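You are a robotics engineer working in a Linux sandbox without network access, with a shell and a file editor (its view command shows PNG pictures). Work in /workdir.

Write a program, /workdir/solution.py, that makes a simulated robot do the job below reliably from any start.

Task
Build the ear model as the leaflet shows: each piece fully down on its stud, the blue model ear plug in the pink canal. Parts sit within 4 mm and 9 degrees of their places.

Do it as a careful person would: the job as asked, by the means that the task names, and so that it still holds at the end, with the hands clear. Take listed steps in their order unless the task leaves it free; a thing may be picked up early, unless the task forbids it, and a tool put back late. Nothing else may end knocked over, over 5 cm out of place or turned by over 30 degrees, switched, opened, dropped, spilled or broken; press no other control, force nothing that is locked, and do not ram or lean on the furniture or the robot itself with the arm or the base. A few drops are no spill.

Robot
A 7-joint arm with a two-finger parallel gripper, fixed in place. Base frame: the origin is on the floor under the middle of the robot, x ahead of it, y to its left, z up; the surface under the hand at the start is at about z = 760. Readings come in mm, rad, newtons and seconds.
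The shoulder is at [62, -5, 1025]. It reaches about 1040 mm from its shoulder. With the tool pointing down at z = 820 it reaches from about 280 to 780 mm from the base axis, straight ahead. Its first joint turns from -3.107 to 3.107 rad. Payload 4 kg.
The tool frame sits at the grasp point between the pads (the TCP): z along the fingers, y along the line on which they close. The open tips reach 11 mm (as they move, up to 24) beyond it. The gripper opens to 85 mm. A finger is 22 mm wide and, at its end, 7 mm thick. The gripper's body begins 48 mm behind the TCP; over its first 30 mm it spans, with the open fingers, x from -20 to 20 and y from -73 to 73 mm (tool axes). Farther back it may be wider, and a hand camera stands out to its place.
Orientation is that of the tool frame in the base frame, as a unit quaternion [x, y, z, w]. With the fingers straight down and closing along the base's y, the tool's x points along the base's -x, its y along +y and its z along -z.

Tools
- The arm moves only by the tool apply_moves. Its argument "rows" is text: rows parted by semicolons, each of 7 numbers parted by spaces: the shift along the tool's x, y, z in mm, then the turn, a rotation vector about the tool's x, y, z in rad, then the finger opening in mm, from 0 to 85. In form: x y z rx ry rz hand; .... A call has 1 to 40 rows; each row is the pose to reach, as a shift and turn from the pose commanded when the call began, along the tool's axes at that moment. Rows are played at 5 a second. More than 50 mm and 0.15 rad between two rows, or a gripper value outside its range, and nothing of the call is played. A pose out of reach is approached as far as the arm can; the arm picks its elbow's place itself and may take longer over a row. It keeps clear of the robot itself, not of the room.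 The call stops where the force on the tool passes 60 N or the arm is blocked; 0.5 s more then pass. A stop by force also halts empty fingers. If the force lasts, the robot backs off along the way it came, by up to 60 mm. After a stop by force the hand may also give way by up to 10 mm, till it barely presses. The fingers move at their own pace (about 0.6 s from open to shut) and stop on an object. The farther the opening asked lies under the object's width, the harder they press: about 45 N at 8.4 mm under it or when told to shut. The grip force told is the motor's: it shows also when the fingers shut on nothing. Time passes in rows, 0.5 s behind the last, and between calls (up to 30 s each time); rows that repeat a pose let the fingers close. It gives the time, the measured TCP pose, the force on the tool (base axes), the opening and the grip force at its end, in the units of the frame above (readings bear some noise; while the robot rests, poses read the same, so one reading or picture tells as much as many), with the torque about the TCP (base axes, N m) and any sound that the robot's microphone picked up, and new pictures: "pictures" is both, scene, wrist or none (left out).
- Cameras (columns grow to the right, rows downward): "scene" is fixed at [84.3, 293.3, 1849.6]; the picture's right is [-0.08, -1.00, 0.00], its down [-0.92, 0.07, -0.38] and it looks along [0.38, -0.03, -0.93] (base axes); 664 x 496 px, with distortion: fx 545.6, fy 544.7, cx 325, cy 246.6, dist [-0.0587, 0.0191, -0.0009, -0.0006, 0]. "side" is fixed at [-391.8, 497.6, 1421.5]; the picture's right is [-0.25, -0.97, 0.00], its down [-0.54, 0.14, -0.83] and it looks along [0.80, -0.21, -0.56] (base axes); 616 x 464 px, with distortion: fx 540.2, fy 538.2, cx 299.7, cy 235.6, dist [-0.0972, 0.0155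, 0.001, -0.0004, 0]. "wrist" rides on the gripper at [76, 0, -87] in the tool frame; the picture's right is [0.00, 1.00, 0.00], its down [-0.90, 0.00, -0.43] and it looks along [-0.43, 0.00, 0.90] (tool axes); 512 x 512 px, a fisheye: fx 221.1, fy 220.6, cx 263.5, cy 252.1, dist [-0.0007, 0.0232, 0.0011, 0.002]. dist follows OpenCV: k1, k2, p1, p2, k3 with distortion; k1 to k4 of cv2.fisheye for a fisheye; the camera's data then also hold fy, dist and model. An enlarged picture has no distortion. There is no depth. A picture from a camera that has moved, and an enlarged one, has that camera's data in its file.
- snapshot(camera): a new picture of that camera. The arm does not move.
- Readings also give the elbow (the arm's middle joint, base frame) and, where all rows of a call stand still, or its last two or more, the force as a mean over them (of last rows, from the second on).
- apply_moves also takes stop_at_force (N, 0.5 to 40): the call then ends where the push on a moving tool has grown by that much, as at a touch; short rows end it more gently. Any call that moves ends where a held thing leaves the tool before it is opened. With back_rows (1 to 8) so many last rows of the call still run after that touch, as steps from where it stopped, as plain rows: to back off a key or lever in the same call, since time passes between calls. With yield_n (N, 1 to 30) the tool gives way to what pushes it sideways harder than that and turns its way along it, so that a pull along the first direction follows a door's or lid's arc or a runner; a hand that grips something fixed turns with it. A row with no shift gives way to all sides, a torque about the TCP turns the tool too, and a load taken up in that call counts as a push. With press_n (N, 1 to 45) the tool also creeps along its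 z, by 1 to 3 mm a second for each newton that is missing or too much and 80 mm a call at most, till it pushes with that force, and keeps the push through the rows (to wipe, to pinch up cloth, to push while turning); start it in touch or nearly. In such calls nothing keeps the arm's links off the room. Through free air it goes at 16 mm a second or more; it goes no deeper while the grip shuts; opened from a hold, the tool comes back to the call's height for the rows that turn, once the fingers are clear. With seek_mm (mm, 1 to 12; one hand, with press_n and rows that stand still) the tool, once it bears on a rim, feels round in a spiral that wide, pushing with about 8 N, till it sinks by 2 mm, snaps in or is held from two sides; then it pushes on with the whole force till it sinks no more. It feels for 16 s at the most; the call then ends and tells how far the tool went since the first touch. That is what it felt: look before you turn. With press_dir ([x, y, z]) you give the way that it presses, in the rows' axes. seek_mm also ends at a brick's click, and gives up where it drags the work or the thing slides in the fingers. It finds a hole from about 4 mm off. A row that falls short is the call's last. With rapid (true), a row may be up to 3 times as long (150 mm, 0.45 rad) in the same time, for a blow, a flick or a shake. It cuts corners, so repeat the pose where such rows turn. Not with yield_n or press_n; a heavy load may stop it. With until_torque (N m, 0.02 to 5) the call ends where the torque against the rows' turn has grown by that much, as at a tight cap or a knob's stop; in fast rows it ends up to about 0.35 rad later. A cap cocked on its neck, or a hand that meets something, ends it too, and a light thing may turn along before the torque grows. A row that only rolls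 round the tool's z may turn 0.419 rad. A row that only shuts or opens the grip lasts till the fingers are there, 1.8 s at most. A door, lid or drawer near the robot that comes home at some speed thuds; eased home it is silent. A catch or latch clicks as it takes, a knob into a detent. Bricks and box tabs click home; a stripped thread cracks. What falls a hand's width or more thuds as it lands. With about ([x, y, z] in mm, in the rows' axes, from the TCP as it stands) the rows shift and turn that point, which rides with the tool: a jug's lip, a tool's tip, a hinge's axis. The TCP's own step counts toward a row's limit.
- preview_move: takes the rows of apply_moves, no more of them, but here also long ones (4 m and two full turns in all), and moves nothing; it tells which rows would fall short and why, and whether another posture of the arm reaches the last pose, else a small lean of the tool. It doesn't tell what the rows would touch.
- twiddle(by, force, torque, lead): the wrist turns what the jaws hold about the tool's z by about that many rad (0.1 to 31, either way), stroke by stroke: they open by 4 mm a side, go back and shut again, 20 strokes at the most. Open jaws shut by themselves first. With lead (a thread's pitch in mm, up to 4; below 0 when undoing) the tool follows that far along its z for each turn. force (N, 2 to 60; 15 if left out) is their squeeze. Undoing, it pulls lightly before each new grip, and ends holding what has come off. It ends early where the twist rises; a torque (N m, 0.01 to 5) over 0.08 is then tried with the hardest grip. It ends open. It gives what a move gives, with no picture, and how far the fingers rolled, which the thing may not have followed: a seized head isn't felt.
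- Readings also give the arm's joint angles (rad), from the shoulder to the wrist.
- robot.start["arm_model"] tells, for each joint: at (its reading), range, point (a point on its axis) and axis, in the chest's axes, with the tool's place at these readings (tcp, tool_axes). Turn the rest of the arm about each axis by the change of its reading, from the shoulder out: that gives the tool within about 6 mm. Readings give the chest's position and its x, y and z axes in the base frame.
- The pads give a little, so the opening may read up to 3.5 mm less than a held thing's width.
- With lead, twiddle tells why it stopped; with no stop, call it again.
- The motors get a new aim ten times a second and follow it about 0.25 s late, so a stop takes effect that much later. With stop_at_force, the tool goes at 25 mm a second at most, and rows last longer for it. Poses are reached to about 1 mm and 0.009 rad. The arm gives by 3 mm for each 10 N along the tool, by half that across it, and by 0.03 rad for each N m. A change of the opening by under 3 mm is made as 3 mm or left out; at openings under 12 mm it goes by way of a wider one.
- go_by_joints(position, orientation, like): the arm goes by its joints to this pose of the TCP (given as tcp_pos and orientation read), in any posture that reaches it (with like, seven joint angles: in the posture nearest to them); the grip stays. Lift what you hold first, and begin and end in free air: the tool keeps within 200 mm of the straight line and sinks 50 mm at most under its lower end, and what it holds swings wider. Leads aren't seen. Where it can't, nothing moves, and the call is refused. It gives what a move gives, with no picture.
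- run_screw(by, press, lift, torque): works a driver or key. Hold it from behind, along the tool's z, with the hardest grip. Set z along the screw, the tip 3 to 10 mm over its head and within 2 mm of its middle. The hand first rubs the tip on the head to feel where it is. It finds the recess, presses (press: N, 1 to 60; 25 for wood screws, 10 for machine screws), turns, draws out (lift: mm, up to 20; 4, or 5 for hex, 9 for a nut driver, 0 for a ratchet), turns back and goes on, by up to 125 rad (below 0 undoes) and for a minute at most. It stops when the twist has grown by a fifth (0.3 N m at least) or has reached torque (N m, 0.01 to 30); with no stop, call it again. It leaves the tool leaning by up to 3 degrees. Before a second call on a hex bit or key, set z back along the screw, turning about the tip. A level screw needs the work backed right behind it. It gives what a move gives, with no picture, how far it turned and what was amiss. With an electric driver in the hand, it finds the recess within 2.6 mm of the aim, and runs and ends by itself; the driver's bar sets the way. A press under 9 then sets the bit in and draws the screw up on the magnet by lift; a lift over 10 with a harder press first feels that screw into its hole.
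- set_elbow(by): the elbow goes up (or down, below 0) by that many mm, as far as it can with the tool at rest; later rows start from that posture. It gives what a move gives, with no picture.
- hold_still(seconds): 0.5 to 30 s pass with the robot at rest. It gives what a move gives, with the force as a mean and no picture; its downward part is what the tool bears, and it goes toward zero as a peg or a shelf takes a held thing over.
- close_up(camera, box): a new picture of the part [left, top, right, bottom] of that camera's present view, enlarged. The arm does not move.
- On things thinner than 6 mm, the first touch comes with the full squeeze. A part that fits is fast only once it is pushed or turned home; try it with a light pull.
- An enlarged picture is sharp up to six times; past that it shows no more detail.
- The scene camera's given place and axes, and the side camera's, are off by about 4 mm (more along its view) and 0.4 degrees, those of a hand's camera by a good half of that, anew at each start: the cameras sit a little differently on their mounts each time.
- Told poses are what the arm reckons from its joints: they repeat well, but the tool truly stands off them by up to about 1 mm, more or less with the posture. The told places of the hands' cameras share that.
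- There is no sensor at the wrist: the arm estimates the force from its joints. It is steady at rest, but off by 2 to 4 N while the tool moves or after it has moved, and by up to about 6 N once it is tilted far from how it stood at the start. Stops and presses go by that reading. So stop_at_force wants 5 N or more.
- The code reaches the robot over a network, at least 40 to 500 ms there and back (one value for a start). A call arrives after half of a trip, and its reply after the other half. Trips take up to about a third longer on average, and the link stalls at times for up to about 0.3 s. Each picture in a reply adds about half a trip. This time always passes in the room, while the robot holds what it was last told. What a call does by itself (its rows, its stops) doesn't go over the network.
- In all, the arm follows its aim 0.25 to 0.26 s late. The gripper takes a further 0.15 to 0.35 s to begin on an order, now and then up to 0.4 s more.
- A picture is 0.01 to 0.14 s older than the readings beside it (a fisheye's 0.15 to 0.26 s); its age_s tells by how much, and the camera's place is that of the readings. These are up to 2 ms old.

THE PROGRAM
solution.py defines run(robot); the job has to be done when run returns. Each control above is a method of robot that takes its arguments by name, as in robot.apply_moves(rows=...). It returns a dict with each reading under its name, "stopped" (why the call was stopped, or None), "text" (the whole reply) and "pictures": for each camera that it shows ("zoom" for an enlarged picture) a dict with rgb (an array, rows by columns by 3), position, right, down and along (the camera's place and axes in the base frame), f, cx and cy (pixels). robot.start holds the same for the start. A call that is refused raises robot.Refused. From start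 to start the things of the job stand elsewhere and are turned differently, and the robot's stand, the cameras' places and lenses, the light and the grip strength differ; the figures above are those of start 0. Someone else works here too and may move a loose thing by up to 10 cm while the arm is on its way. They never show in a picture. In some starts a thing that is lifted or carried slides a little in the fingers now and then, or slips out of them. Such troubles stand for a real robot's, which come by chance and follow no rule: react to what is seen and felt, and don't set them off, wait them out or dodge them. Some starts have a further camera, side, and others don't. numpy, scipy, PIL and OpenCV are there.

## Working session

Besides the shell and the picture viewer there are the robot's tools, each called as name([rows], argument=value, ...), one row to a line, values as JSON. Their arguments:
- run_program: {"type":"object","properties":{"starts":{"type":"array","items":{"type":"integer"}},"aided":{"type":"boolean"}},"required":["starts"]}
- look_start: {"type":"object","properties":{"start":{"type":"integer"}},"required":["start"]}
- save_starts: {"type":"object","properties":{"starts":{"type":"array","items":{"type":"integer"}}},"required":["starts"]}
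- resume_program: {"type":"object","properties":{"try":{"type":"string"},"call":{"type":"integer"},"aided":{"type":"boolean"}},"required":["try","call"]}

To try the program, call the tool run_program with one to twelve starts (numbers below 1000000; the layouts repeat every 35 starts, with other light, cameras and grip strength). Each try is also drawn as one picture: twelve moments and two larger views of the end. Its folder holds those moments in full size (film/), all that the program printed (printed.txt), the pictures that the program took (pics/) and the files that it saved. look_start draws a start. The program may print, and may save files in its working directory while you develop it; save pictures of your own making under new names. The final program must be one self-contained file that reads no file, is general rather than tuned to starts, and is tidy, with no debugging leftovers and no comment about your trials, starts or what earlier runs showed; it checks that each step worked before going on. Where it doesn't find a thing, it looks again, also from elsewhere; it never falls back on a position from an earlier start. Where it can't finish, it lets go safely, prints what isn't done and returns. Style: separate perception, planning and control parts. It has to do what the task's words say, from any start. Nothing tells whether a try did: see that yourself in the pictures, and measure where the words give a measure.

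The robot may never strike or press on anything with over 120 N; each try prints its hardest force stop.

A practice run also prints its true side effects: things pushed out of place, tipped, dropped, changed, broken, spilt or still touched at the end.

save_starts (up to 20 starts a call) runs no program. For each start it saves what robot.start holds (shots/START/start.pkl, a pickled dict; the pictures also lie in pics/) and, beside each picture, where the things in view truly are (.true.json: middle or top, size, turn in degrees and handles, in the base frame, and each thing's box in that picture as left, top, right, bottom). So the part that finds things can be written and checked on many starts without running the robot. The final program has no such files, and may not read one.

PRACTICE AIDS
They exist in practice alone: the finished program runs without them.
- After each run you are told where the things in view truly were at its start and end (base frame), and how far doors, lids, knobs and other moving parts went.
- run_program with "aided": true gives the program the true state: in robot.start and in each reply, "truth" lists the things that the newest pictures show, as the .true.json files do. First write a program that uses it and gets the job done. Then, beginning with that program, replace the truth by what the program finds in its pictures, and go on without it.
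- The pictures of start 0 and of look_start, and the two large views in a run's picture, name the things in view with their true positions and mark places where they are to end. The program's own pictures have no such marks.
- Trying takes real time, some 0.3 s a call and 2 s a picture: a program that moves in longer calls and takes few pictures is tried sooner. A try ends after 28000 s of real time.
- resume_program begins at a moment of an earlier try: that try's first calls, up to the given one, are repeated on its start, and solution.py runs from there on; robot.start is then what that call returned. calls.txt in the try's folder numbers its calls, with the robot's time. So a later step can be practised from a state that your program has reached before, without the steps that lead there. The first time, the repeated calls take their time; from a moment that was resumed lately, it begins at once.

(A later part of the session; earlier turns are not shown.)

```bash
cd /workdir && cat dev/src/30_view.py
```

```text
# ======================================================================
# Perception: pictures, and fitting a model to the edges in them
# ======================================================================

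def told_pose(picture):
    """A camera's pose as its picture gives it."""
    u, _, vt = np.linalg.svd(np.column_stack([picture[k] for k in ('right', 'down', 'along')]))
    return pose(u @ vt, picture['position'])


class View:
    """A picture with its camera, and the hand as it stood when it was taken."""

    def __init__(self, picture, camera=None, tool=None, gap=None):
        self.picture = picture
        self.rgb = picture['rgb']
        self.camera = told_pose(picture) if camera is None else camera
        self.tool, self.gap = tool, gap
        self.focal = np.array([picture['f'], picture.get('fy', picture['f'])])
        self.centre = np.array([picture['cx'], picture['cy']])
        self.size = np.array(self.rgb.shape[1::-1])

    def project(self, points):
        local = (np.atleast_2d(points) - self.camera[:3, 3]) @ self.camera[:3, :3]
        model = self.picture.get('model')
        if model == 'fisheye':
            radius = np.hypot(local[:, 0], local[:, 1]) + 1e-9
            angle = np.arctan2(radius, local[:, 2])
            bent = angle * np.polyval([*self.picture['dist'][3::-1], 1], angle ** 2)
            plane = local[:, :2] * (bent / radius)[:, None]
        else:
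            plane = local[:, :2] / np.maximum(local[:, 2:], 1e-3)
            if model:
                k1, k2 = self.picture['dist'][:2]
                square = np.minimum((plane ** 2).sum(1, keepdims=True), 1.0)
                plane = plane * (1 + k1 * square + k2 * square ** 2)
        return plane * self.focal + self.centre

    def rays(self, pixels):
        """Directions of sight of an enlarged picture's pixels."""
        return unit(with_height((pixels - self.centre) / self.focal, 1.0) @ self.camera[:3, :3].T)

    def scale(self, point):
        """Pixels to the mm at this point of an enlarged picture."""
        return self.focal[0] / max((point - self.camera[:3, 3]) @ self.camera[:3, 2], 1.0)

    def contains(self, pixels, margin=2):
        return ((pixels > margin) & (pixels < self.size - 1 - margin)).all(-1)

    def hidden(self, points):
        """Which points lie behind the hand."""
        if self.tool is None:
            return np.zeros(len(points), bool)
        to_tool = inverse(self.tool)
        origin = apply(to_tool, self.camera[:3, 3])
        way = apply(to_tool, points) - origin
        way[np.abs(way) < 1e-9] = 1e-9
        hidden = np.zeros(len(points), bool)
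        for low, high in gripper_boxes(self.gap):
            first, second = (low - 0.5 - origin) / way, (high + 0.5 - origin) / way
            enter = np.minimum(first, second).max(1)
            hidden |= (enter < np.maximum(first, second).min(1)) & (enter > 0) & (enter < 1.01)
        return hidden

    def flatten(self, frame, half_size, cell):
        """The plane z = 0 of a frame as a top view (rows along y), and its valid cells."""
        xs, ys = (np.arange(-h, h + cell / 2, cell) for h in half_size)
        grid = np.stack(np.meshgrid(xs, ys), -1)
        points = apply(frame, with_height(grid.reshape(-1, 2)))
        pixels = self.project(points).reshape(grid.shape)
        valid = self.contains(pixels) & ~self.hidden(points).reshape(grid.shape[:2])
        return sample(self.rgb, pixels), valid

    @cached_property
    def colour(self):
        return log_colour(cv2.GaussianBlur(self.rgb.astype(np.float32), (0, 0), 0.9))

    @cached_property
    def colour_bins(self):
        index = (self.colour - (2.0, -1.3, -1.2)) / (0.15, 0.04, 0.05)
        index = np.clip(index, 0, np.array(COLOUR_BINS) - 1).astype(int)
        return np.ravel_multi_index(np.moveaxis(index, -1, 0), COLOUR_BINS)

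    def likeness(self, inside, outside):
        """For each pixel, how much more its colour is like one region than like another."""
        shares = []
        for region in (inside, outside):
            counts = np.bincount(self.colour_bins[region], minlength=np.prod(COLOUR_BINS))
            counts = counts.reshape(COLOUR_BINS).astype(np.float32) / max(region.sum(), 1)
            shares.append(ndimage.gaussian_filter(counts, 0.8) + 1e-6)
        return (shares[0] / (shares[0] + shares[1])).ravel()[self.colour_bins]


COLOUR_BINS = (25, 68, 64)


def log_colour(rgb):
    """Brightness, red against green and green against blue, as logarithms."""
    red, green, blue = np.moveaxis(np.log(np.asarray(rgb, np.float32) + 10), -1, 0)
    return np.stack([(red + green + blue) / 3, red - green, green - blue], -1)


@dataclass
class Matches:
    """Model points, each with the plane through a camera in which it was seen."""
    points: np.ndarray
    normals: np.ndarray
    levels: np.ndarray
    weights: np.ndarray

    @classmethod
    def seen(cls, view, points, pixels, directions, weights):
        along = directions[:, ::-1] * (-1, 1)
        normals = unit(np.cross(view.rays(pixels + along), view.rays(pixels)))
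        return cls(points, normals, normals @ view.camera[:3, 3], weights)

    @classmethod
    def joined(cls, parts):
        return cls(*(np.concatenate(field) for field in zip(*(vars(p).values() for p in parts))))

    def misses(self, frame):
        return (apply(frame, self.points) * self.normals).sum(1) - self.levels


@dataclass
class Prior:
    """An expected pose, with the spread of shifts and turns along the given axes."""
    frame: np.ndarray
    spread: tuple
    axes: np.ndarray


def solve_pose(frame, matches, tolerance, prior):
    """The pose that puts the model points into their planes; stray ones count little."""
    firmness = np.kron(np.eye(2), prior.axes.T) / np.array(prior.spread)[:, None]
    for _ in range(3):
        miss = matches.misses(frame)
        arms = matches.points @ frame[:3, :3].T
        slopes = np.hstack([matches.normals, np.cross(arms, matches.normals)])
        weights = matches.weights / (1 + (miss / tolerance) ** 2) ** 2 / tolerance ** 2 / 4
        away = np.r_[frame[:3, 3] - prior.frame[:3, 3],
                     rotation_vector(frame @ inverse(prior.frame))]
        step = -np.linalg.solve(slopes.T @ (slopes * weights[:, None]) + firmness.T @ firmness,
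                                slopes.T @ (weights * miss) + firmness.T @ firmness @ away)
        frame = pose(turn(*step[3:])[:3, :3] @ frame[:3, :3], frame[:3, 3] + step[:3])
    return frame


def profiles(image, pixels, directions, offsets):
    """Image values along short lines through the pixels, smoothed across the lines."""
    lines = pixels[:, None] + directions[:, None] * offsets[:, None]
    across = directions[:, None, ::-1] * (-1, 1)
    return sum(sample(image, lines + across * k) for k in (-1.2, 0, 1.2)) / 3


def peaks(scores, offsets):
    """Place and height of the highest score in each row, between the samples."""
    best = np.clip(scores.argmax(1), 1, len(offsets) - 2)
    left, top, right = (scores[np.arange(len(best)), best + k] for k in (-1, 0, 1))
    fraction = np.clip(0.5 * (left - right) / np.minimum(left - 2 * top + right, -1e-9), -1, 1)
    return offsets[best] + fraction * (offsets[1] - offsets[0]), top, best


def silhouette(piece, frame, view):
    """A piece's outline in a picture: its model points, their pixels, outward directions."""
    pixels = view.project(apply(frame, piece.surface))
    cell = 1.15 * piece.spacing * view.scale(frame[:3, 3])
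    corner = pixels.min(0) - 3 * cell
    cells = np.minimum(np.round((pixels - corner) / cell), 600).astype(int)
    mask = np.zeros(cells.max(0)[::-1] + 4, np.uint8)
    mask[cells[:, 1], cells[:, 0]] = 1
    border = ndimage.gaussian_filter1d(largest_contour(mask), 1.5, axis=0, mode='wrap')
    directions = outward_normals(border)
    outer = np.flatnonzero(cv2.erode(mask, np.ones((5, 5)))[cells[:, 1], cells[:, 0]] == 0)
    chosen = outer[cKDTree(pixels[outer]).query((border + 2 * directions) * cell + corner)[1]]
    return piece.surface[chosen], pixels[chosen], directions


def filled(view, outline):
    return cv2.fillPoly(np.zeros(view.size[::-1], np.uint8), [np.round(outline).astype(np.int32)], 1)


def hand_mask(view, point):
    """The pixels where the hand stands in front of things as far away as the point."""
    coarse = np.stack(np.meshgrid(*(np.arange(2, n, 4.0) for n in view.size)), -1)
    reach = np.linalg.norm(point - view.camera[:3, 3]) + 40
    hidden = view.hidden(view.camera[:3, 3] + reach * view.rays(coarse.reshape(-1, 2)))
    hidden = hidden.reshape(coarse.shape[:2]).astype(np.uint8)
    return cv2.resize(hidden, tuple(map(int, view.size)), interpolation=cv2.INTER_NEAREST) > 0


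def piece_likeness(piece, frame, view, doubt):
    """Likeness to the piece of each pixel, learnt in and round its expected outline."""
    scale = view.scale(frame[:3, 3])
    mask = filled(view, silhouette(piece, frame, view)[1])
    depth = (cv2.distanceTransform(mask, cv2.DIST_L2, 3)
             - cv2.distanceTransform(1 - mask, cv2.DIST_L2, 3)) / scale
    inside = (depth > min(doubt, 2.0)) & ~hand_mask(view, frame[:3, 3])
    return view.likeness(inside, (depth < -doubt) & (depth > -doubt - 7))


def match_edges(piece, frame, view, likeness, reach):
    """Matches a piece's outline with the colour edges within this many mm of it."""
    points, pixels, directions = silhouette(piece, frame, view)
    keep = view.contains(pixels, 4) & ~view.hidden(apply(frame, points))
    if not keep.any():
        return Matches(*np.zeros((2, 0, 3)), *np.zeros((2, 0)))
    points, pixels, directions = points[keep], pixels[keep], directions[keep]
    scale = view.scale(frame[:3, 3])
    side = max(3, int(round(1.0 * scale / 0.7)))
    count = int(reach * scale / 0.7) + 2
    offsets = 0.7 * np.arange(-count - side, count + side + 1)
    total = np.cumsum(profiles(likeness, pixels, directions, offsets), 1)
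    drop = (2 * total[:, side:-side] - total[:, :-2 * side] - total[:, 2 * side:]) / side
    colours = profiles(view.colour, pixels, directions, offsets) * (1.0, 2.0, 2.0)
    change = np.linalg.norm(colours[:, 2:] - colours[:, :-2], axis=2)[:, side - 1:1 - side]
    offsets = offsets[side:-side]
    nearness = np.exp(-0.5 * (offsets / (reach * scale)) ** 2)
    found, _, best = peaks(change * np.maximum(drop + 0.15, 0.03) * nearness, offsets)
    rows = np.arange(len(best))
    weights = np.clip(1.5 * drop[rows, best] + 0.3, 0, 1) * np.clip(change[rows, best] / 0.05 - 0.3, 0, 1)
    return Matches.seen(view, points, pixels + directions * found[:, None], directions, weights)


def fit_edges(piece, frame, views, prior, reaches=(2.5, 1.5, 1.0, 0.8)):
    """Refines a piece's pose; also gives, per view, the share of its outline that fits."""
    for number, reach in enumerate(reaches):
        if number % 2 == 0:
            likenesses = [piece_likeness(piece, frame, view, 0.5 * reach) for view in views]
        parts = [match_edges(piece, frame, view, likeness, reach)
                 for view, likeness in zip(views, likenesses)]
        frame = solve_pose(frame, Matches.joined(parts), 0.45 * reach, prior)
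    shares = [np.sum(p.weights * np.exp(-(p.misses(frame) / 0.55) ** 2)) / max(len(p.weights), 40)
              for p in parts]
    return frame, np.array(shares)
```

```bash
cd /workdir && cat dev/lib0.py dev/mont.py dev/seg.py dev/model2.py dev/ortho.py
```

```text
import numpy as np, cv2, pickle, os, sys
from scipy.spatial.transform import Rotation as Rot

def pose(R=np.eye(3), p=(0,0,0)):
    T=np.eye(4); T[:3,:3]=R; T[:3,3]=p; return T
def rz(a): return Rot.from_rotvec([0,0,a]).as_matrix()
def ry(a): return Rot.from_rotvec([0,a,0]).as_matrix()
def rx(a): return Rot.from_rotvec([a,0,0]).as_matrix()
DOWN=np.diag([-1.,1,-1])
CAM_P=np.array([76.,0,-87]); CAM_R=np.array([[0,1,0],[-.9035,0,-.4286],[-.4286,0,.9035]]).T
def tool_of(r): return pose(Rot.from_quat(r['orientation']).as_matrix(), r['tcp_pos'])
def project(pic,P):
    Q=(np.atleast_2d(P)-pic['position'])@np.array([pic['right'],pic['down'],pic['along']]).T
    f=pic['f']; fy=pic.get('fy',f); m=pic.get('model')
    if m=='fisheye':
        r=np.hypot(Q[:,0],Q[:,1])+1e-9; t=np.arctan2(r,Q[:,2]); k=pic['dist']
        d=t*(1+k[0]*t**2+k[1]*t**4+k[2]*t**6+k[3]*t**8); x=Q[:,0]/r*d; y=Q[:,1]/r*d
    else:
        x=Q[:,0]/Q[:,2]; y=Q[:,1]/Q[:,2]
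        if m:
            k1,k2,p1,p2,k3=pic['dist']; r2=x*x+y*y; g=1+k1*r2+k2*r2**2+k3*r2**3
            x,y=x*g+2*p1*x*y+p2*(r2+2*x*x), y*g+p1*(r2+2*y*y)+2*p2*x*y
    return np.c_[f*x+pic['cx'],fy*y+pic['cy']]
class Dev:
    def __init__(s,robot):
        s.robot=robot; s.r=robot.start; s.gap=85; s.lens=dict(robot.start['pictures']['wrist']); s.log=[]
    @property
    def T(s): return tool_of(s.r)
    def rows(s,Ts,gap=None,step=45,turn=.14,hold=0):
        if gap is not None: s.gap=gap
        T0=s.T; out=[]; A=T0
        for B in Ts:
            w=Rot.from_matrix(A[:3,:3].T@B[:3,:3]).as_rotvec()
            n=max(1,int(np.ceil(max(np.linalg.norm(B[:3,3]-A[:3,3])/step,np.linalg.norm(w)/turn))))
            for i in range(1,n+1):
                C=pose(A[:3,:3]@Rot.from_rotvec(w*i/n).as_matrix(),A[:3,3]+(B[:3,3]-A[:3,3])*i/n)
                D=np.linalg.inv(T0)@C
                out.append(list(D[:3,3])+list(Rot.from_matrix(D[:3,:3]).as_rotvec())+[s.gap])
            A=B
        out+= [out[-1]]*hold
        return ';'.join(' '.join('%.4f'%v for v in r) for r in out)
    def move(s,*Ts,gap=None,step=45,turn=.14,hold=1,**k):
        s.r=s.robot.apply_moves(rows=s.rows(Ts,gap,step,turn,hold),**k)
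        e=np.linalg.inv(Ts[-1])@s.T
        s.err=(np.linalg.norm(e[:3,3]),Rot.from_matrix(e[:3,:3]).magnitude())
        if s.r['stopped'] or s.err[0]>2 or s.err[1]>.02: print('move',s.r['stopped'],s.err,s.r['joint angles'])
        return s.r
    def joints(s,T,**k):
        s.r=s.robot.go_by_joints(position=[float(v) for v in T[:3,3]],orientation=[float(v) for v in Rot.from_matrix(T[:3,:3]).as_quat()],**k); return s.r
    def wrist(s):
        T=s.T; R=T[:3,:3]@CAM_R; p=dict(s.lens); p.update(position=T[:3,3]+T[:3,:3]@CAM_P,right=R[:,0],down=R[:,1],along=R[:,2]); return p
    def zoom(s,P,rad,tag='',cam='wrist'):
        pic=s.wrist() if cam=='wrist' else s.robot.start['pictures'][cam]
        u=project(pic,P)[0]; h=pic['f']*rad/np.linalg.norm(P-pic['position'])
        H,W=pic['rgb'].shape[:2]
        box=[max(0,u[0]-h),max(0,u[1]-h),min(W,u[0]+h),min(H,u[1]+h)]
        r=s.robot.close_up(camera=cam,box=[int(round(b)) for b in box]); z=r['pictures']['zoom']
        s.log.append(dict(tag=tag,pic=z,T=s.T,cam=cam,truth=r.get('truth'),gap=s.r['finger_gap'],q=s.r['joint angles'])); return z
    def save(s,name='log.pkl'): pickle.dump(s.log,open(name,'wb'))
def truth(r): return {t['name']:t for t in r['truth']}
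import cv2,numpy as np,sys,glob,pickle
def mont(ims,cols,size=None,out='/workdir/tmp/a.png',labels=None):
    size=size or (ims[0].shape[1],ims[0].shape[0])
    o=[]
    for i,m in enumerate(ims):
        if m.ndim==2: m=cv2.cvtColor(m,cv2.COLOR_GRAY2BGR)
        s=min(size[0]/m.shape[1],size[1]/m.shape[0]); m=cv2.resize(m,(int(m.shape[1]*s),int(m.shape[0]*s)),interpolation=cv2.INTER_AREA if s<1 else cv2.INTER_LINEAR)
        c=np.zeros((size[1],size[0],3),np.uint8); c[:m.shape[0],:m.shape[1]]=m
        if labels: cv2.putText(c,str(labels[i]),(4,16),0,.5,(0,0,0),3); cv2.putText(c,str(labels[i]),(4,16),0,.5,(0,255,255),1)
        o.append(c)
    while len(o)%cols: o.append(o[0]*0)
    cv2.imwrite(out,np.vstack([np.hstack(o[i:i+cols]) for i in range(0,len(o),cols)]))
if __name__=='__main__':
    L=pickle.load(open(sys.argv[1]+'/log.pkl','rb')); a,b,c,s=map(int,sys.argv[2:6]); L=L[a:b]
    mont([l['pic']['rgb'][...,::-1] for l in L],c,(s,s),out=sys.argv[6] if len(sys.argv)>6 else '/workdir/tmp/a.png',labels=[f"{a+i} {l['tag']} {l['pic']['f']:.0f}" for i,l in enumerate(L)])
import sys; sys.path.insert(0,'/workdir/dev')
from ortho import *
from scipy import ndimage as ndi
def campose(p):
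    U,_,V=np.linalg.svd(np.array([p['right'],p['down'],p['along']]).T); return pose(U@V,p['position'])
def se3(x): x=np.array(x,float); return pose(Rot.from_rotvec(x[3:]).as_matrix(),x[:3])
def withpose(p,C): q=dict(p); q.update(position=C[:3,3],right=C[:3,0],down=C[:3,1],along=C[:3,2]); return q
HE=se3([-.56,-2.95,1.13,*np.radians([-.087,-.017,-.069])])
if __name__=='__main__':
    L=pickle.load(open('runs/006_start14/log.pkl','rb')); OUT=pickle.load(open('tmp/outlines.pkl','rb'))
    import json
    TR={t['name']:t for f in ('scene','side','wrist') for t in json.load(open(f'shots/14/pics/000_{f}.true.json'))['things']}
    data={}; ims=[]
    for n in sorted({l['tag'] for l in L}):
        t=TR[n]; 
        if n in OUT: P=OUT[n]; c=(P.min(0)+P.max(0))/2
        else: c=np.zeros(2); P=np.array([[-24,-11],[24,-11],[24,11],[-24,11.]])
        T=pose(rz(np.radians(t['yaw'])),t['centre'][:2]+[t['foot_top_z'][0]])@pose(p=[-c[0],-c[1],0]); V=[]
        for l in [l for l in L if l['tag']==n]:
            p=withpose(l['pic'],campose(l['pic'])@HE); im=p['rgb']; s=p['f']/np.linalg.norm(p['position']-t['centre'])
            def sil(H):
                m=np.zeros(im.shape[:2],np.uint8)
                for z in np.linspace(0,H,30): cv2.fillPoly(m,[project(p,np.c_[P,np.full(len(P),z)]@T[:3,:3].T+T[:3,3]).round().astype(np.int32)],1)
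                return m
            big=sil(t['size'][2]); small=sil(9)
            do=cv2.distanceTransform(1-big,cv2.DIST_L2,3)/s; di=cv2.distanceTransform(small,cv2.DIST_L2,3)/s
            g=np.full(im.shape[:2],cv2.GC_BGD,np.uint8); g[do<2.0]=cv2.GC_PR_BGD; g[small>0]=cv2.GC_PR_FGD
            if n in OUT: g[di>2.2]=cv2.GC_FGD
            else: g[(do<2)&(im[...,2].astype(int)>im[...,0]+25)]=cv2.GC_FGD; g[(g==cv2.GC_PR_FGD)]=cv2.GC_PR_BGD
            cv2.grabCut(cv2.GaussianBlur(im,(0,0),.8),g,None,np.zeros((1,65)),np.zeros((1,65)),4,cv2.GC_INIT_WITH_MASK)
            m=(g&1).astype(np.uint8); c_=max(cv2.findContours(m,cv2.RETR_EXTERNAL,cv2.CHAIN_APPROX_NONE)[0],key=len)[:,0].astype(float)
            c_=ndi.gaussian_filter1d(c_,2,axis=0,mode='wrap'); tt=np.roll(c_,-2,0)-np.roll(c_,2,0); nn=np.c_[-tt[:,1],tt[:,0]]/np.linalg.norm(tt,axis=1)[:,None]
            ss=np.arange(-4,5,.25); f=cv2.GaussianBlur(im.astype(np.float32),(0,0),1)
            prof=np.stack([ndi.map_coordinates(f[...,k],[c_[:,1,None]+nn[:,1,None]*ss,c_[:,0,None]+nn[:,0,None]*ss],order=3) for k in range(3)],-1)
            gr=ndi.gaussian_filter1d((np.gradient(prof,axis=1)**2).sum(2),2,axis=0,mode='wrap')
            w=np.maximum(gr-.6*gr.max(1,keepdims=True),0); c_=c_+nn*((w*ss).sum(1)/w.sum(1))[:,None]
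            c_=ndi.gaussian_filter1d(c_,1,axis=0,mode='wrap')
            V.append((p,c_)); v=im[...,::-1].copy(); cv2.polylines(v,[c_.round().astype(np.int32)],True,(0,255,0) if n!='stirrup bone' else (0,0,255),2)
            x0,y0=(c_.min(0)-15).clip(0).astype(int); x1,y1=(c_.max(0)+15).astype(int); ims.append(v[y0:y1,x0:x1])
        ims+=[np.zeros((9,9,3),np.uint8)]*(14-len(V))
        data[n]=(T,V,t['size'])
    pickle.dump(data,open('tmp/seg.pkl','wb')); mont(ims,14,(140,130))
import sys; sys.path.insert(0,'/workdir/dev')
import model as md, pickle, numpy as np
from mont import mont
S={}
for f in ('10_geometry','25_hand','30_view'): exec(open(f'/workdir/dev/src/{f}.py').read(),S)
D=pickle.load(open('tmp/seg.pkl','rb')); R=pickle.load(open('tmp/models.pkl','rb')); OUT=pickle.load(open('tmp/outlines.pkl','rb'))
class P: pass
R2={}; ims=[]
for n,(T0,V,size) in D.items():
    m,T=R[n]; foot=m['foot']
    if 'plug' in n:
        f=pickle.load(open('tmp/plugfoot.pkl','rb')); f=np.c_[-f[:,1],f[:,0]]
        f=md.resample(md.ndi.gaussian_filter1d(f,2,axis=0,mode='wrap'),.6); g=md.resample(f,.05)*[1,-1]
        f=(f+g[md.cKDTree(g).query(f)[1]])/2; f+=.05*md.normals(f)
        c=(foot.min(0)+foot.max(0))/2; foot=f+c
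        print('plug diff',md.cKDTree(md.resample(m['foot'],.05)).query(foot)[0].mean())
    else:
        foot=md.resample(OUT[n],.8 if n!='outer ear' else 2); foot=foot-.75*md.normals(foot)
    for rep in range(2):
        p=P(); p.surface=m['P']; p.spacing=m['step']; V2=[]
        for pic,c in V:
            v=S['View'](pic); lk=S['piece_likeness'](p,T,v,1.5)
            store={}
            def seen(view,points,pixels,directions,weights): store['x']=(pixels,directions,weights)
            old=S['Matches'].seen; S['Matches'].seen=seen; S['match_edges'](p,T,v,lk,3 if rep==0 else 1.5); S['Matches'].seen=old
            px,dr,w=store['x']; V2.append((pic,(px[w>.5],dr[w>.5])))
        mm,T=md.fit(n,T,V2,size,foot,cell=5. if n=='outer ear' else 2. if ('canal' in n or 'plug' in n) else 3.); m=mm.__dict__
    R2[n]=(m,T); ims.append(md.hmap(mm))
pickle.dump(R2,open('tmp/models2.pkl','wb')); mont(ims,6,(250,250))
import sys; sys.path.insert(0,'/workdir/dev')
from lib0 import *
from mont import mont
def ortho(pic,B,x0,x1,y0,y1,res,z=0):
    xs=np.arange(x0,x1,res); ys=np.arange(y1,y0,-res)
    X,Y=np.meshgrid(xs,ys); P=np.c_[X.ravel(),Y.ravel(),np.full(X.size,z)]@B[:3,:3].T+B[:3,3]
    u=project(pic,P).reshape(*X.shape,2).astype(np.float32)
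    return cv2.remap(pic['rgb'],u[...,0],u[...,1],cv2.INTER_CUBIC)
if __name__=='__main__':
    L=pickle.load(open('runs/005_start14/log.pkl','rb'))
    B=pose(rz(-np.pi/2),[390,-120,788])
    for l in L:
        p=l['pic']; T=l['T']; print(l['tag'],np.round(T[:3,:3].T@(p['position']-T[:3,3]),2),np.round(T[:3,:3].T@p['along'],4),np.round(l['q'],2))
    mont([ortho(l['pic'],B,-170,170,-95,95,1)[...,::-1] for l in L],4)
```

```bash
cd /workdir && cat dev/model.py dev/ba.py dev/outl.py; cat solution.py; cat tmp/lay.py
```

```text
import sys; sys.path.insert(0,'/workdir/dev')
from seg import *
from scipy.spatial import cKDTree
import scipy.sparse as sp, scipy.sparse.linalg as spl
def resample(P,step):
    Q=np.vstack([P,P[:1]]); s=np.r_[0,np.cumsum(np.linalg.norm(np.diff(Q,axis=0),axis=1))]
    t=np.linspace(0,s[-1],max(8,int(s[-1]/step)),endpoint=False); return np.c_[np.interp(t,s,Q[:,0]),np.interp(t,s,Q[:,1])]
def normals(P,k=1):
    t=np.roll(P,-k,0)-np.roll(P,k,0); n=np.c_[t[:,1],-t[:,0]]/(np.linalg.norm(t,axis=1)[:,None]+1e-9)
    return n*np.sign((P[:,0]*np.roll(P[:,1],-1)-P[:,1]*np.roll(P[:,0],-1)).sum())
class M:
    def build(s):
        step=s.step; E=resample(s.foot,step); N=normals(E); tree=cKDTree(resample(s.foot,.1)); ft=cKDTree(s.foot)
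        xy=[E-N*d for d in (0,.1,.35,.8)]
        g=np.stack(np.meshgrid(*[np.arange(a,b,step) for a,b in zip(E.min(0),E.max(0))]),-1).reshape(-1,2)
        poly=s.foot.astype(np.float32); g=g[[cv2.pointPolygonTest(poly,tuple(map(float,q)),False)>0 for q in g]]
        xy=np.vstack(xy+[g]); d=tree.query(xy)[0]; d[:len(E)]=0
        s.cap=lambda d,R: 1-np.sqrt(1-(1-np.minimum(d/R,1))**2)
        h=s.H_at(xy)-s.drop*s.cap(d,s.R)
        fr=np.linspace(0,1,int(h[:len(E)].max()/step)+1,endpoint=False)
        s.P=np.vstack([np.c_[xy,h]]+[np.c_[E,h[:len(E)]*f] for f in fr]+[np.c_[g,0*g[:,0]]])
        s.frac=np.r_[np.ones(len(xy)),np.repeat(fr,len(E)),0*g[:,0]]; s.d=np.r_[d,np.zeros(len(fr)*len(E)),tree.query(g)[0]]
        s.near=ft.query(s.P[:,:2])[1]
    def H_at(s,xy): return ndi.map_coordinates(s.H,((xy-s.o)/s.cell).T[::-1],order=1,mode='nearest')
def contour(m,T,p,n=200):
    W=m.P@T[:3,:3].T+T[:3,3]; uv=project(p,W); sc=p['f']/np.linalg.norm(W[0]-p['position']); cell=m.step*sc*1.1
    o=uv.min(0)-3*cell; ij=np.round((uv-o)/cell).astype(int); mask=np.zeros(ij.max(0)[::-1]+4,np.uint8); mask[ij[:,1],ij[:,0]]=1
    c=max(cv2.findContours(mask,cv2.RETR_EXTERNAL,cv2.CHAIN_APPROX_NONE)[0],key=len)[:,0].astype(float)
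    c=ndi.gaussian_filter1d(c,1.5,axis=0,mode='wrap'); N=normals(c)
    k=np.flatnonzero(cv2.erode(mask,np.ones((5,5)))[ij[:,1],ij[:,0]]==0)
    i=k[cKDTree(uv[k]).query((c+2*N)*cell+o)[1]]
    return i,W[i],uv[i],N,sc
def fit(n,T,V,size,foot,iters=25,cell=3.,verbose=False):
    m=M(); m.foot=foot.copy(); m.step=.9 if n=='outer ear' else .5; m.cell=cell
    m.o=np.floor(foot.min(0)-.5); sh=np.ceil((foot.max(0)+.5-m.o)/cell).astype(int)+1; m.H=np.full(sh[::-1],size[2]-2.); m.R,m.drop=(1.,1.) if 'canal' in n else (3.,3.)
    if 'canal' in n:
        Y=m.o[1]+cell*np.arange(sh[1]); m.H[:]=np.where(np.abs(Y)<(13 if 'wide' in n else 9),8,18)[:,None]
    nf=len(foot); nh=m.H.size; nv=len(V); off=np.zeros(nf); N0=normals(foot); sv=np.zeros((nv,2)); z0=T[2,3]
    obs=[c[0] for p,c in V]; trees=[cKDTree(o) for o in obs]; on=[c[1] for p,c in V]
    I=np.arange(nh).reshape(m.H.shape)
    def D(idx,co): idx=[a.ravel() for a in idx]; return sum(sp.csr_matrix((np.full(len(a),c),(np.arange(len(a)),a)),(len(a),nh)) for a,c in zip(idx,co))
    wx,wy=(3.,.06) if 'canal' in n else (.3,.3)
    S=sp.vstack([wx*D([I[:,:-2],I[:,1:-1],I[:,2:]],[1,-2,1]),wy*D([I[:-2],I[1:-1],I[2:]],[1,-2,1]),wx*.6*D([I[:,:-1],I[:,1:]],[1,-1]),wy*.6*D([I[:-1],I[1:]],[1,-1])]).toarray()
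    Sf=np.eye(nf)*2-np.roll(np.eye(nf),1,0)-np.roll(np.eye(nf),-1,0); S1=np.eye(nf)-np.roll(np.eye(nf),1,0)
    nx=4+2*nv+nf+nh; a=4+2*nv
    for it in range(iters):
        m.foot=foot+N0*off[:,None]; m.build(); A=np.zeros((nx,nx)); b=np.zeros(nx); errs=[]; c=np.append(foot.mean(0),0); C=T[:3,:3]@c+T[:3,3]
        for v,(p,_) in enumerate(V):
            i,W,uv,N,sc=contour(m,T,p); uv=uv+sv[v]*sc; j=trees[v].query(uv)[1]
            e=((obs[v][j]-uv)*N).sum(1)/sc; good=((on[v][j]*N).sum(1)>.6)&(np.abs(((obs[v][j]-uv)*N[:,::-1]*[1,-1]).sum(1))<1.2*sc)
            G=np.stack([((project(p,W+.01*ax)-project(p,W))*N).sum(1)/.01/sc for ax in np.eye(3)],1)
            J=np.zeros((len(i),nx)); J[:,:3]=G; J[:,3]=np.cross(W-C,G)[:,2]; J[:,4+2*v:6+2*v]=N; r=np.arange(len(i))
            J[r,a+m.near[i]]=((G@T[:3,:3])[:,:2]*N0[m.near[i]]).sum(1)*(m.d[i]<3)
            q=(m.P[i,:2]-m.o)/cell; q0=np.clip(np.floor(q).astype(int),0,sh-2); f=q-q0
            for dx in (0,1):
                for dy in (0,1): J[r,a+nf+I[q0[:,1]+dy,q0[:,0]+dx]]+=G[:,2]*m.frac[i]*(f[:,0] if dx else 1-f[:,0])*(f[:,1] if dy else 1-f[:,1])
            w=good/(1+(e/max(.2,1.5*.8**it))**2)*4*m.step; A+=J.T@(J*w[:,None]); b+=J.T@(w*e); errs.append(np.abs(e))
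        def prior(sl,Mx,x): A[sl,sl]+=Mx.T@Mx; b[sl]-=Mx.T@Mx@x
        prior(slice(4,a),np.eye(2*nv)*8,sv.ravel()); prior(slice(2,3),np.eye(1)*2,np.array([T[2,3]-z0]))
        plug=False
        prior(slice(a,a+nf),np.vstack([np.eye(nf)*(.3 if plug else 2),Sf*(2 if plug else 8),S1*(1 if plug else 5)]),off); prior(slice(a+nf,nx),S,m.H.ravel())
        A[a:,a:]+=np.eye(nx-a)*.3
        x=np.linalg.solve(A+1e-6*np.eye(nx),b)
        T=pose(p=C+x[:3])@pose(rz(x[3]))@pose(p=-C)@T; sv+=x[4:a].reshape(-1,2); off+=x[a:a+nf]; m.H+=x[a+nf:].reshape(m.H.shape); m.H=np.minimum(m.H,size[2]+(.3 if 'canal' in n else 1))
    m.foot=foot+N0*off[:,None]; m.build(); e=np.concatenate(errs)
    print(n,'med %.3f p90 %.3f'%(np.median(e),np.percentile(e,90)),'dz %.2f'%(T[2,3]-z0),'off %.2f %.2f'%(off.mean(),off.std()),'size',np.round(np.ptp(m.P,axis=0),1),size,'sv %.2f'%sv.std())
    del m.cap
    return m,T
def hmap(m,s=6):
    P=m.P[m.frac==1]; o=P[:,:2].min(0)-2; sz=((P[:,:2].max(0)+2-o)*s).astype(int); im=np.zeros(sz[::-1],np.uint8)
    for q in P[np.argsort(-m.d[m.frac==1])]: cv2.circle(im,tuple(((q[:2]-o)*s).astype(int)),int(m.step*s*.8),int(np.clip((q[2]-4)*12,0,255)),-1)
    return cv2.applyColorMap(im[::-1].copy(),cv2.COLORMAP_TURBO)
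if __name__=='__main__':
    D=pickle.load(open('tmp/seg.pkl','rb')); OUT=pickle.load(open('tmp/outlines.pkl','rb')); R={}; ims=[]
    for n,(T,V,size) in D.items():
        if n in OUT:
            foot=resample(OUT[n],.8 if n!='outer ear' else 2); foot=foot-.75*normals(foot)
        else:
            X,Y=np.meshgrid(np.arange(-28,28,.1),np.arange(-14,14,.1)); W=np.c_[X.ravel(),Y.ravel(),0*X.ravel()]; out=np.zeros(X.size)
            for p,c in V:
                mk=np.zeros((512,512),np.uint8); cv2.fillPoly(mk,[c.round().astype(np.int32)],1); o=0
                for z in (.5,5,10):
                    u=project(p,(W+[0,0,z])@T[:3,:3].T+T[:3,3]).round().astype(int).clip(0,511); o=o|(1-mk[u[:,1],u[:,0]])
                out+=o
            c=max(cv2.findContours((out<1).reshape(X.shape).astype(np.uint8),0,1)[0],key=len)[:,0]*.1-[28,14]; foot=resample(ndi.gaussian_filter1d(c,3,axis=0,mode='wrap'),.6); foot+=.3*normals(foot)
        m,T=fit(n,T,V,size,foot,cell=5. if n=='outer ear' else 2. if ('canal' in n or 'plug' in n) else 3.); R[n]=(m.__dict__,T); ims.append(hmap(m))
    pickle.dump(R,open('tmp/models.pkl','wb')); mont(ims,6,(300,300))
import sys; sys.path.insert(0,'/workdir/dev')
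from ortho import *
from scipy.optimize import least_squares
from scipy.sparse import lil_matrix
L=pickle.load(open('runs/005_start14/log.pkl','rb'))
B=pose(rz(-np.pi/2),[390,-120,788])
def campose(p):
    U,_,V=np.linalg.svd(np.array([p['right'],p['down'],p['along']]).T); return pose(U@V,p['position'])
def se3(x): return pose(Rot.from_rotvec(x[3:]).as_matrix(),x[:3])
def withpose(p,C): q=dict(p); q.update(position=C[:3,3],right=C[:3,0],down=C[:3,1],along=C[:3,2]); return q
res=.25; X0,X1,Y0,Y1=-170,170,-95,95
pics=[l['pic'] for l in L]; C0=[campose(p) for p in pics]; cur=[withpose(p,c) for p,c in zip(pics,C0)]
studs=np.array([(-120,0),(-66,0),(-22,0),(1,1),(14,35),(37,35),(58,7),(88,20),(133,6),(100,-27),(53,-54)])
for it in range(3):
    O=[ortho(p,B,X0,X1,Y0,Y1,res) for p in cur]
    V=[cv2.erode((o.sum(2)>0).astype(np.uint8),np.ones((9,9))) for o in O]
    G=[]
    for o in O:
        g=np.log(o[...,2].astype(np.float32)+o[...,1]+10); G.append(cv2.GaussianBlur(g,(0,0),1.5)-cv2.GaussianBlur(g,(0,0),6))
    obs=[];pts=[];h=32;s=20 if it==0 else 8
    for x in np.arange(-150,151,12):
        for y in np.arange(-72,73,12):
            if np.abs(studs-[x,y]).max(1).min()<15: continue
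            c=int((x-X0)/res); r=int((Y1-y)/res)
            ok=[i for i in range(len(O)) if V[i][r-h-s:r+h+s+1,c-h-s:c+h+s+1].all() and O[i][r-h:r+h,c-h:c+h].min(2).max()<253]
            if len(ok)<4: continue
            ref=ok[-1]; t=G[ref][r-h:r+h+1,c-h:c+h+1]
            gy,gx=np.gradient(t); ev=np.linalg.eigvalsh([[(gx*gx).sum(),(gx*gy).sum()],[(gx*gy).sum(),(gy*gy).sum()]])
            if ev[0]<.25*ev[1]: continue
            o=[]
            for i in ok:
                m=cv2.matchTemplate(G[i][r-h-s:r+h+s+1,c-h-s:c+h+s+1],t,cv2.TM_CCOEFF_NORMED)
                _,v,_,(a,b)=cv2.minMaxLoc(m)
                if v<.75 or not(0<a<2*s and 0<b<2*s): continue
                da=.5*(m[b,a-1]-m[b,a+1])/(m[b,a-1]-2*m[b,a]+m[b,a+1]); db=.5*(m[b-1,a]-m[b+1,a])/(m[b-1,a]-2*m[b,a]+m[b+1,a])
                P=(B@[x+(a+da-s)*res,y-(b+db-s)*res,0,1])[:3]
                o.append((i,len(pts),*project(cur[i],P)[0]))
            if len(o)>=3: obs+=o; pts.append((x,y))
    obs=np.array(obs); pts=np.array(pts,float); n=len(pics); I=obs[:,0].astype(int); J=obs[:,1].astype(int)
    def cams(x): return [pose(p=x[7+6*i:10+6*i])@C0[i]@se3(x[:6])@se3(np.r_[0,0,0,x[10+6*i:13+6*i]]) for i in range(n)]
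    def f(x):
        P=np.c_[x[7+6*n:].reshape(-1,2),np.full(len(pts),x[6])]@B[:3,:3].T+B[:3,3]; r=np.zeros((len(obs),2))
        for i,C in enumerate(cams(x)):
            k=I==i; r[k]=project(withpose(pics[i],C),P[J[k]])-obs[k,2:]
        return np.r_[r.ravel()/.2,(x[7:7+6*n].reshape(n,6)/[.3,.3,.3,.001,.001,.001]).ravel()]
    x=np.r_[np.zeros(7+6*n),pts.ravel()]
    for k in range(6):
        r=f(x); Jm=np.array([(f(x+1e-5*e)-r)/1e-5 for e in np.eye(len(x))]).T
        w=np.ones(len(r)); w[:2*len(obs)]=1/(1+(r[:2*len(obs)]/(30 if k==0 else 2))**2)
        x=x-np.linalg.solve(Jm.T@(Jm*w[:,None])+1e-6*np.eye(len(x)),Jm.T@(w*r))
    class sol: fun=f(x)
    print(len(obs),'rms px',np.median(np.abs(sol.fun[:2*len(obs)]))*.2,'he',np.round(x[:3],2),np.round(np.degrees(x[3:6]),3),'z',x[6])
    cur=[withpose(p,c) for p,c in zip(pics,cams(x))]; Bz=x[6]
    for p in cur: p['position']=p['position']-[0,0,Bz]
print(np.round(x[7:7+6*n].reshape(n,6)*[1,1,1,57.3,57.3,57.3],2))
pickle.dump((cur,B),open('tmp/ba.pkl','wb'))
import sys; sys.path.insert(0,'/workdir/dev')
from ortho import *
from scipy import ndimage as ndi
M=cv2.imread('tmp/mosaic.png')[...,::-1].astype(np.float32); res=.1
OX,OY=0.75,1.06
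def topx(P): return np.c_[(P[:,0]+OX+170)/res,(95-P[:,1]-OY)/res]
def tomm(u): return np.c_[u[:,0]*res-170-OX,95-u[:,1]*res-OY]
g=cv2.GaussianBlur(np.log(M[...,0]+5),(0,0),1.5)
ridge=cv2.morphologyEx(g,cv2.MORPH_BLACKHAT,cv2.getStructuringElement(cv2.MORPH_ELLIPSE,(15,15)))
seeds={'outer ear':(240,250),'wide canal piece':(450,420),'narrow canal piece':(700,420),'eardrum':(825,385),'hammer bone':(922,400),'anvil bone':(1022,400),'stirrup bone':(1090,436),'balance organ':(1300,260),'cochlea':(1360,660),'nerve':(1590,420),'throat tube':(1220,800)}
line=ridge>.1
st=np.array([(255,470),(524,470),(740,470),(857,462),(928,300),(1036,298),(1138,437),(1285,375),(1525,445),(1358,600),(1118,733)])*2
line=line.astype(np.uint8)
n,lab,stats,_=cv2.connectedComponentsWithStats(line)
for i in range(1,n):
    if max(stats[i,2:4])<150: line[lab==i]=0
lab,_=ndi.label(cv2.dilate(line,np.ones((3,3)))==0)
out={}; vis=M.astype(np.uint8).copy()
for nme,s in seeds.items():
    m=ndi.binary_fill_holes(lab==lab[s[1]*2,s[0]*2]).astype(np.uint8)
    m=cv2.morphologyEx(m,cv2.MORPH_CLOSE,cv2.getStructuringElement(cv2.MORPH_ELLIPSE,(9,9)))
    c=max(cv2.findContours(m,cv2.RETR_EXTERNAL,cv2.CHAIN_APPROX_NONE)[0],key=len)[:,0].astype(float)
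    c=ndi.gaussian_filter1d(c,4,axis=0,mode='wrap'); t=np.roll(c,-3,0)-np.roll(c,3,0); nn=np.c_[-t[:,1],t[:,0]]/np.linalg.norm(t,axis=1)[:,None]
    ss=np.arange(-2,10,.25); prof=ndi.map_coordinates(ridge,[c[:,1,None]+nn[:,1,None]*ss,c[:,0,None]+nn[:,0,None]*ss],order=1)
    w=np.maximum(prof-.7*prof.max(1,keepdims=True),0); c=c+nn*((w*ss).sum(1)/w.sum(1))[:,None]
    c=ndi.gaussian_filter1d(c,3,axis=0,mode='wrap')
    P=tomm(c); out[nme]=P; print(nme,np.round(P.min(0),1),np.round(P.max(0),1),np.round(np.ptp(P,axis=0),1))
    cv2.polylines(vis,[c.round().astype(np.int32)],True,(0,0,255),2)
pickle.dump(out,open('tmp/outlines.pkl','wb'))
cur,B=pickle.load(open('tmp/ba.pkl','rb'))
B2=B@pose(p=[OX,OY,0]); ims=[]
for s in tomm(st):
    best=max(cur[9:],key=lambda p:-np.abs(project(p,(B2@[*s,0,1])[:3])[0]-256).max())
    ims.append(ortho(best,B2,s[0]-8,s[0]+8,s[1]-8,s[1]+8,.05,4.95)[...,::-1].copy()); 
    ims[-1]=cv2.normalize(ims[-1],None,0,255,cv2.NORM_MINMAX); cv2.drawMarker(ims[-1],(160,160),(0,0,255),cv2.MARKER_CROSS,10)
mont(ims,6,labels=[np.round(s,1) for s in tomm(st)])
import sys; sys.path.insert(0,'/workdir/dev')
from seg import *
def tip(g): return 11+57.15*(np.sqrt(1-((g/2-5.3)/57.15)**2)-np.cos(np.radians(40.5)))
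def run(robot):
    d=Dev(robot); R=pickle.load(open('/workdir/tmp/models.pkl','rb'))
    b=pose(p=[-.98,.47,-.88]); B=b@pose(rz(-np.pi/2),[390,-120,783.1])@pose(p=[.75,1.06,0])
    up=lambda T,h: pose(p=[0,0,h])@T
    side=robot.start['pictures']['side']['position']; print(side)
    G=B@pose(rz(np.pi/2)@DOWN,[-60,0,0])
    d.move(up(G,70))
    for g in (85,70,55,40,25,12):
        d.move(up(G,70),gap=g,hold=6); d.zoom((d.T@[0,0,10,1])[:3],max(g/2+20,30),'gap')
    for g in (85,60,45,25):
        d.move(up(G@pose(p=[-55,0,0]),40),gap=g,hold=4)
        d.move(up(G@pose(p=[-55,0,0]),tip(g)+3),hold=2)
        d.move(up(G@pose(p=[-55,0,0]),tip(g)-4),step=1,stop_at_force=6); r=robot.hold_still(seconds=.5); d.r=r; print(g,tip(g),d.T[2,3]-782,r['force'])
    n='model ear plug'; T=b@R[n][1]; P=T@pose(rz(np.pi/2)@DOWN,[0,1.4,4+tip(48)])
    d.move(up(d.T,150),gap=66); d.joints(up(P,150)); d.move(up(P,25),hold=2); d.move(P,step=10,hold=3); d.move(P,gap=0,hold=5); print(d.r['finger_gap'])
    d.zoom((d.T@[0,0,15,1])[:3],40,'plug'); d.move(up(P,250)); d.zoom((d.T@[0,0,15,1])[:3],40,'plug')
    print(robot.preview_move(rows='0 0 0 0 0 3 0; 600 0 0 0 0 3 0')['text']); print(robot.preview_move(rows='0 0 0 0 0 -3 0;0 0 0 0 0 -6 0')['text']);  r=robot.preview_move(rows='0 0 10 0 0 0 0'); print(r)
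    c=robot.start['pictures']['scene']['position']
    for p in ([450,0,1300],[500,0,1550],[400,0,1650],[450,-100,1800]):
        p=np.array(p,float); z=c-p; z/=np.linalg.norm(z)
        x=np.cross([0,1,0],z); x/=np.linalg.norm(x)
        try: d.joints(pose(np.c_[x,np.cross(z,x),z],p))
        except robot.Refused as e: print(e); continue
        d.zoom((d.T@[0,0,28,1])[:3],45,'under',cam='scene')
    z=np.array([-1.,0,0]); x=np.array([0,0,1.]); z=np.array([0,-1.,0]); 
    for x in (np.array([1.,0,0]),np.array([0,0,1.])):
        try: d.joints(pose(np.c_[x,np.cross(z,x),z],[550,-350,1350])); d.zoom((d.T@[30,0,-80,1])[:3],140,'hand',cam='scene')
        except robot.Refused as e: print(e)
    d.save()
import json,pickle,numpy as np,glob
names=set()
import cv2
img=np.full((900,1400,3),255,np.uint8)
for s in range(35):
    T={}
    for f in glob.glob(f'shots/{s}/pics/*.true.json'):
        for t in json.load(open(f))['things']:
            T[t['name']]=t
            if 'size' not in t: print(t)
    names|=set(T)
    d=pickle.load(open(f'shots/{s}/start.pkl','rb'))
    b=T.get('ear model base')
    P=[t for n,t in T.items() if 'size' in t and max(t['size'])<140 and t['centre'][2]<800]
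    if s>18: print(s,len(P),'base',b['centre'],b['yaw'],'rmax',max(int(np.hypot(*t['centre'][:2])) for t in P),'rmin',min(int(np.hypot(*t['centre'][:2])) for t in P),[(n[:8],t['tilt']) for n,t in T.items() if t.get('tilt')])
    a=np.radians(b['yaw']);R=np.array([[np.cos(a),-np.sin(a)],[np.sin(a),np.cos(a)]])
    for t in P+[dict(name='ROBOT',centre=[0,0,0])]:
        q=R.T@(np.array(t['centre'][:2])-b['centre'][:2])
        cv2.putText(img,t['name'][:2],(int(700+q[0]),int(350-q[1])),0,0.4,(0,0,255) if t.get('tilt') else (0,0,0))
cv2.rectangle(img,(700-160,350-83),(700+160,350+83),(255,0,0))
cv2.rectangle(img,(700-335,350-190),(700+335,350+110),(255,0,0))
cv2.imwrite('tmp/a.png',img)
print(names)
```

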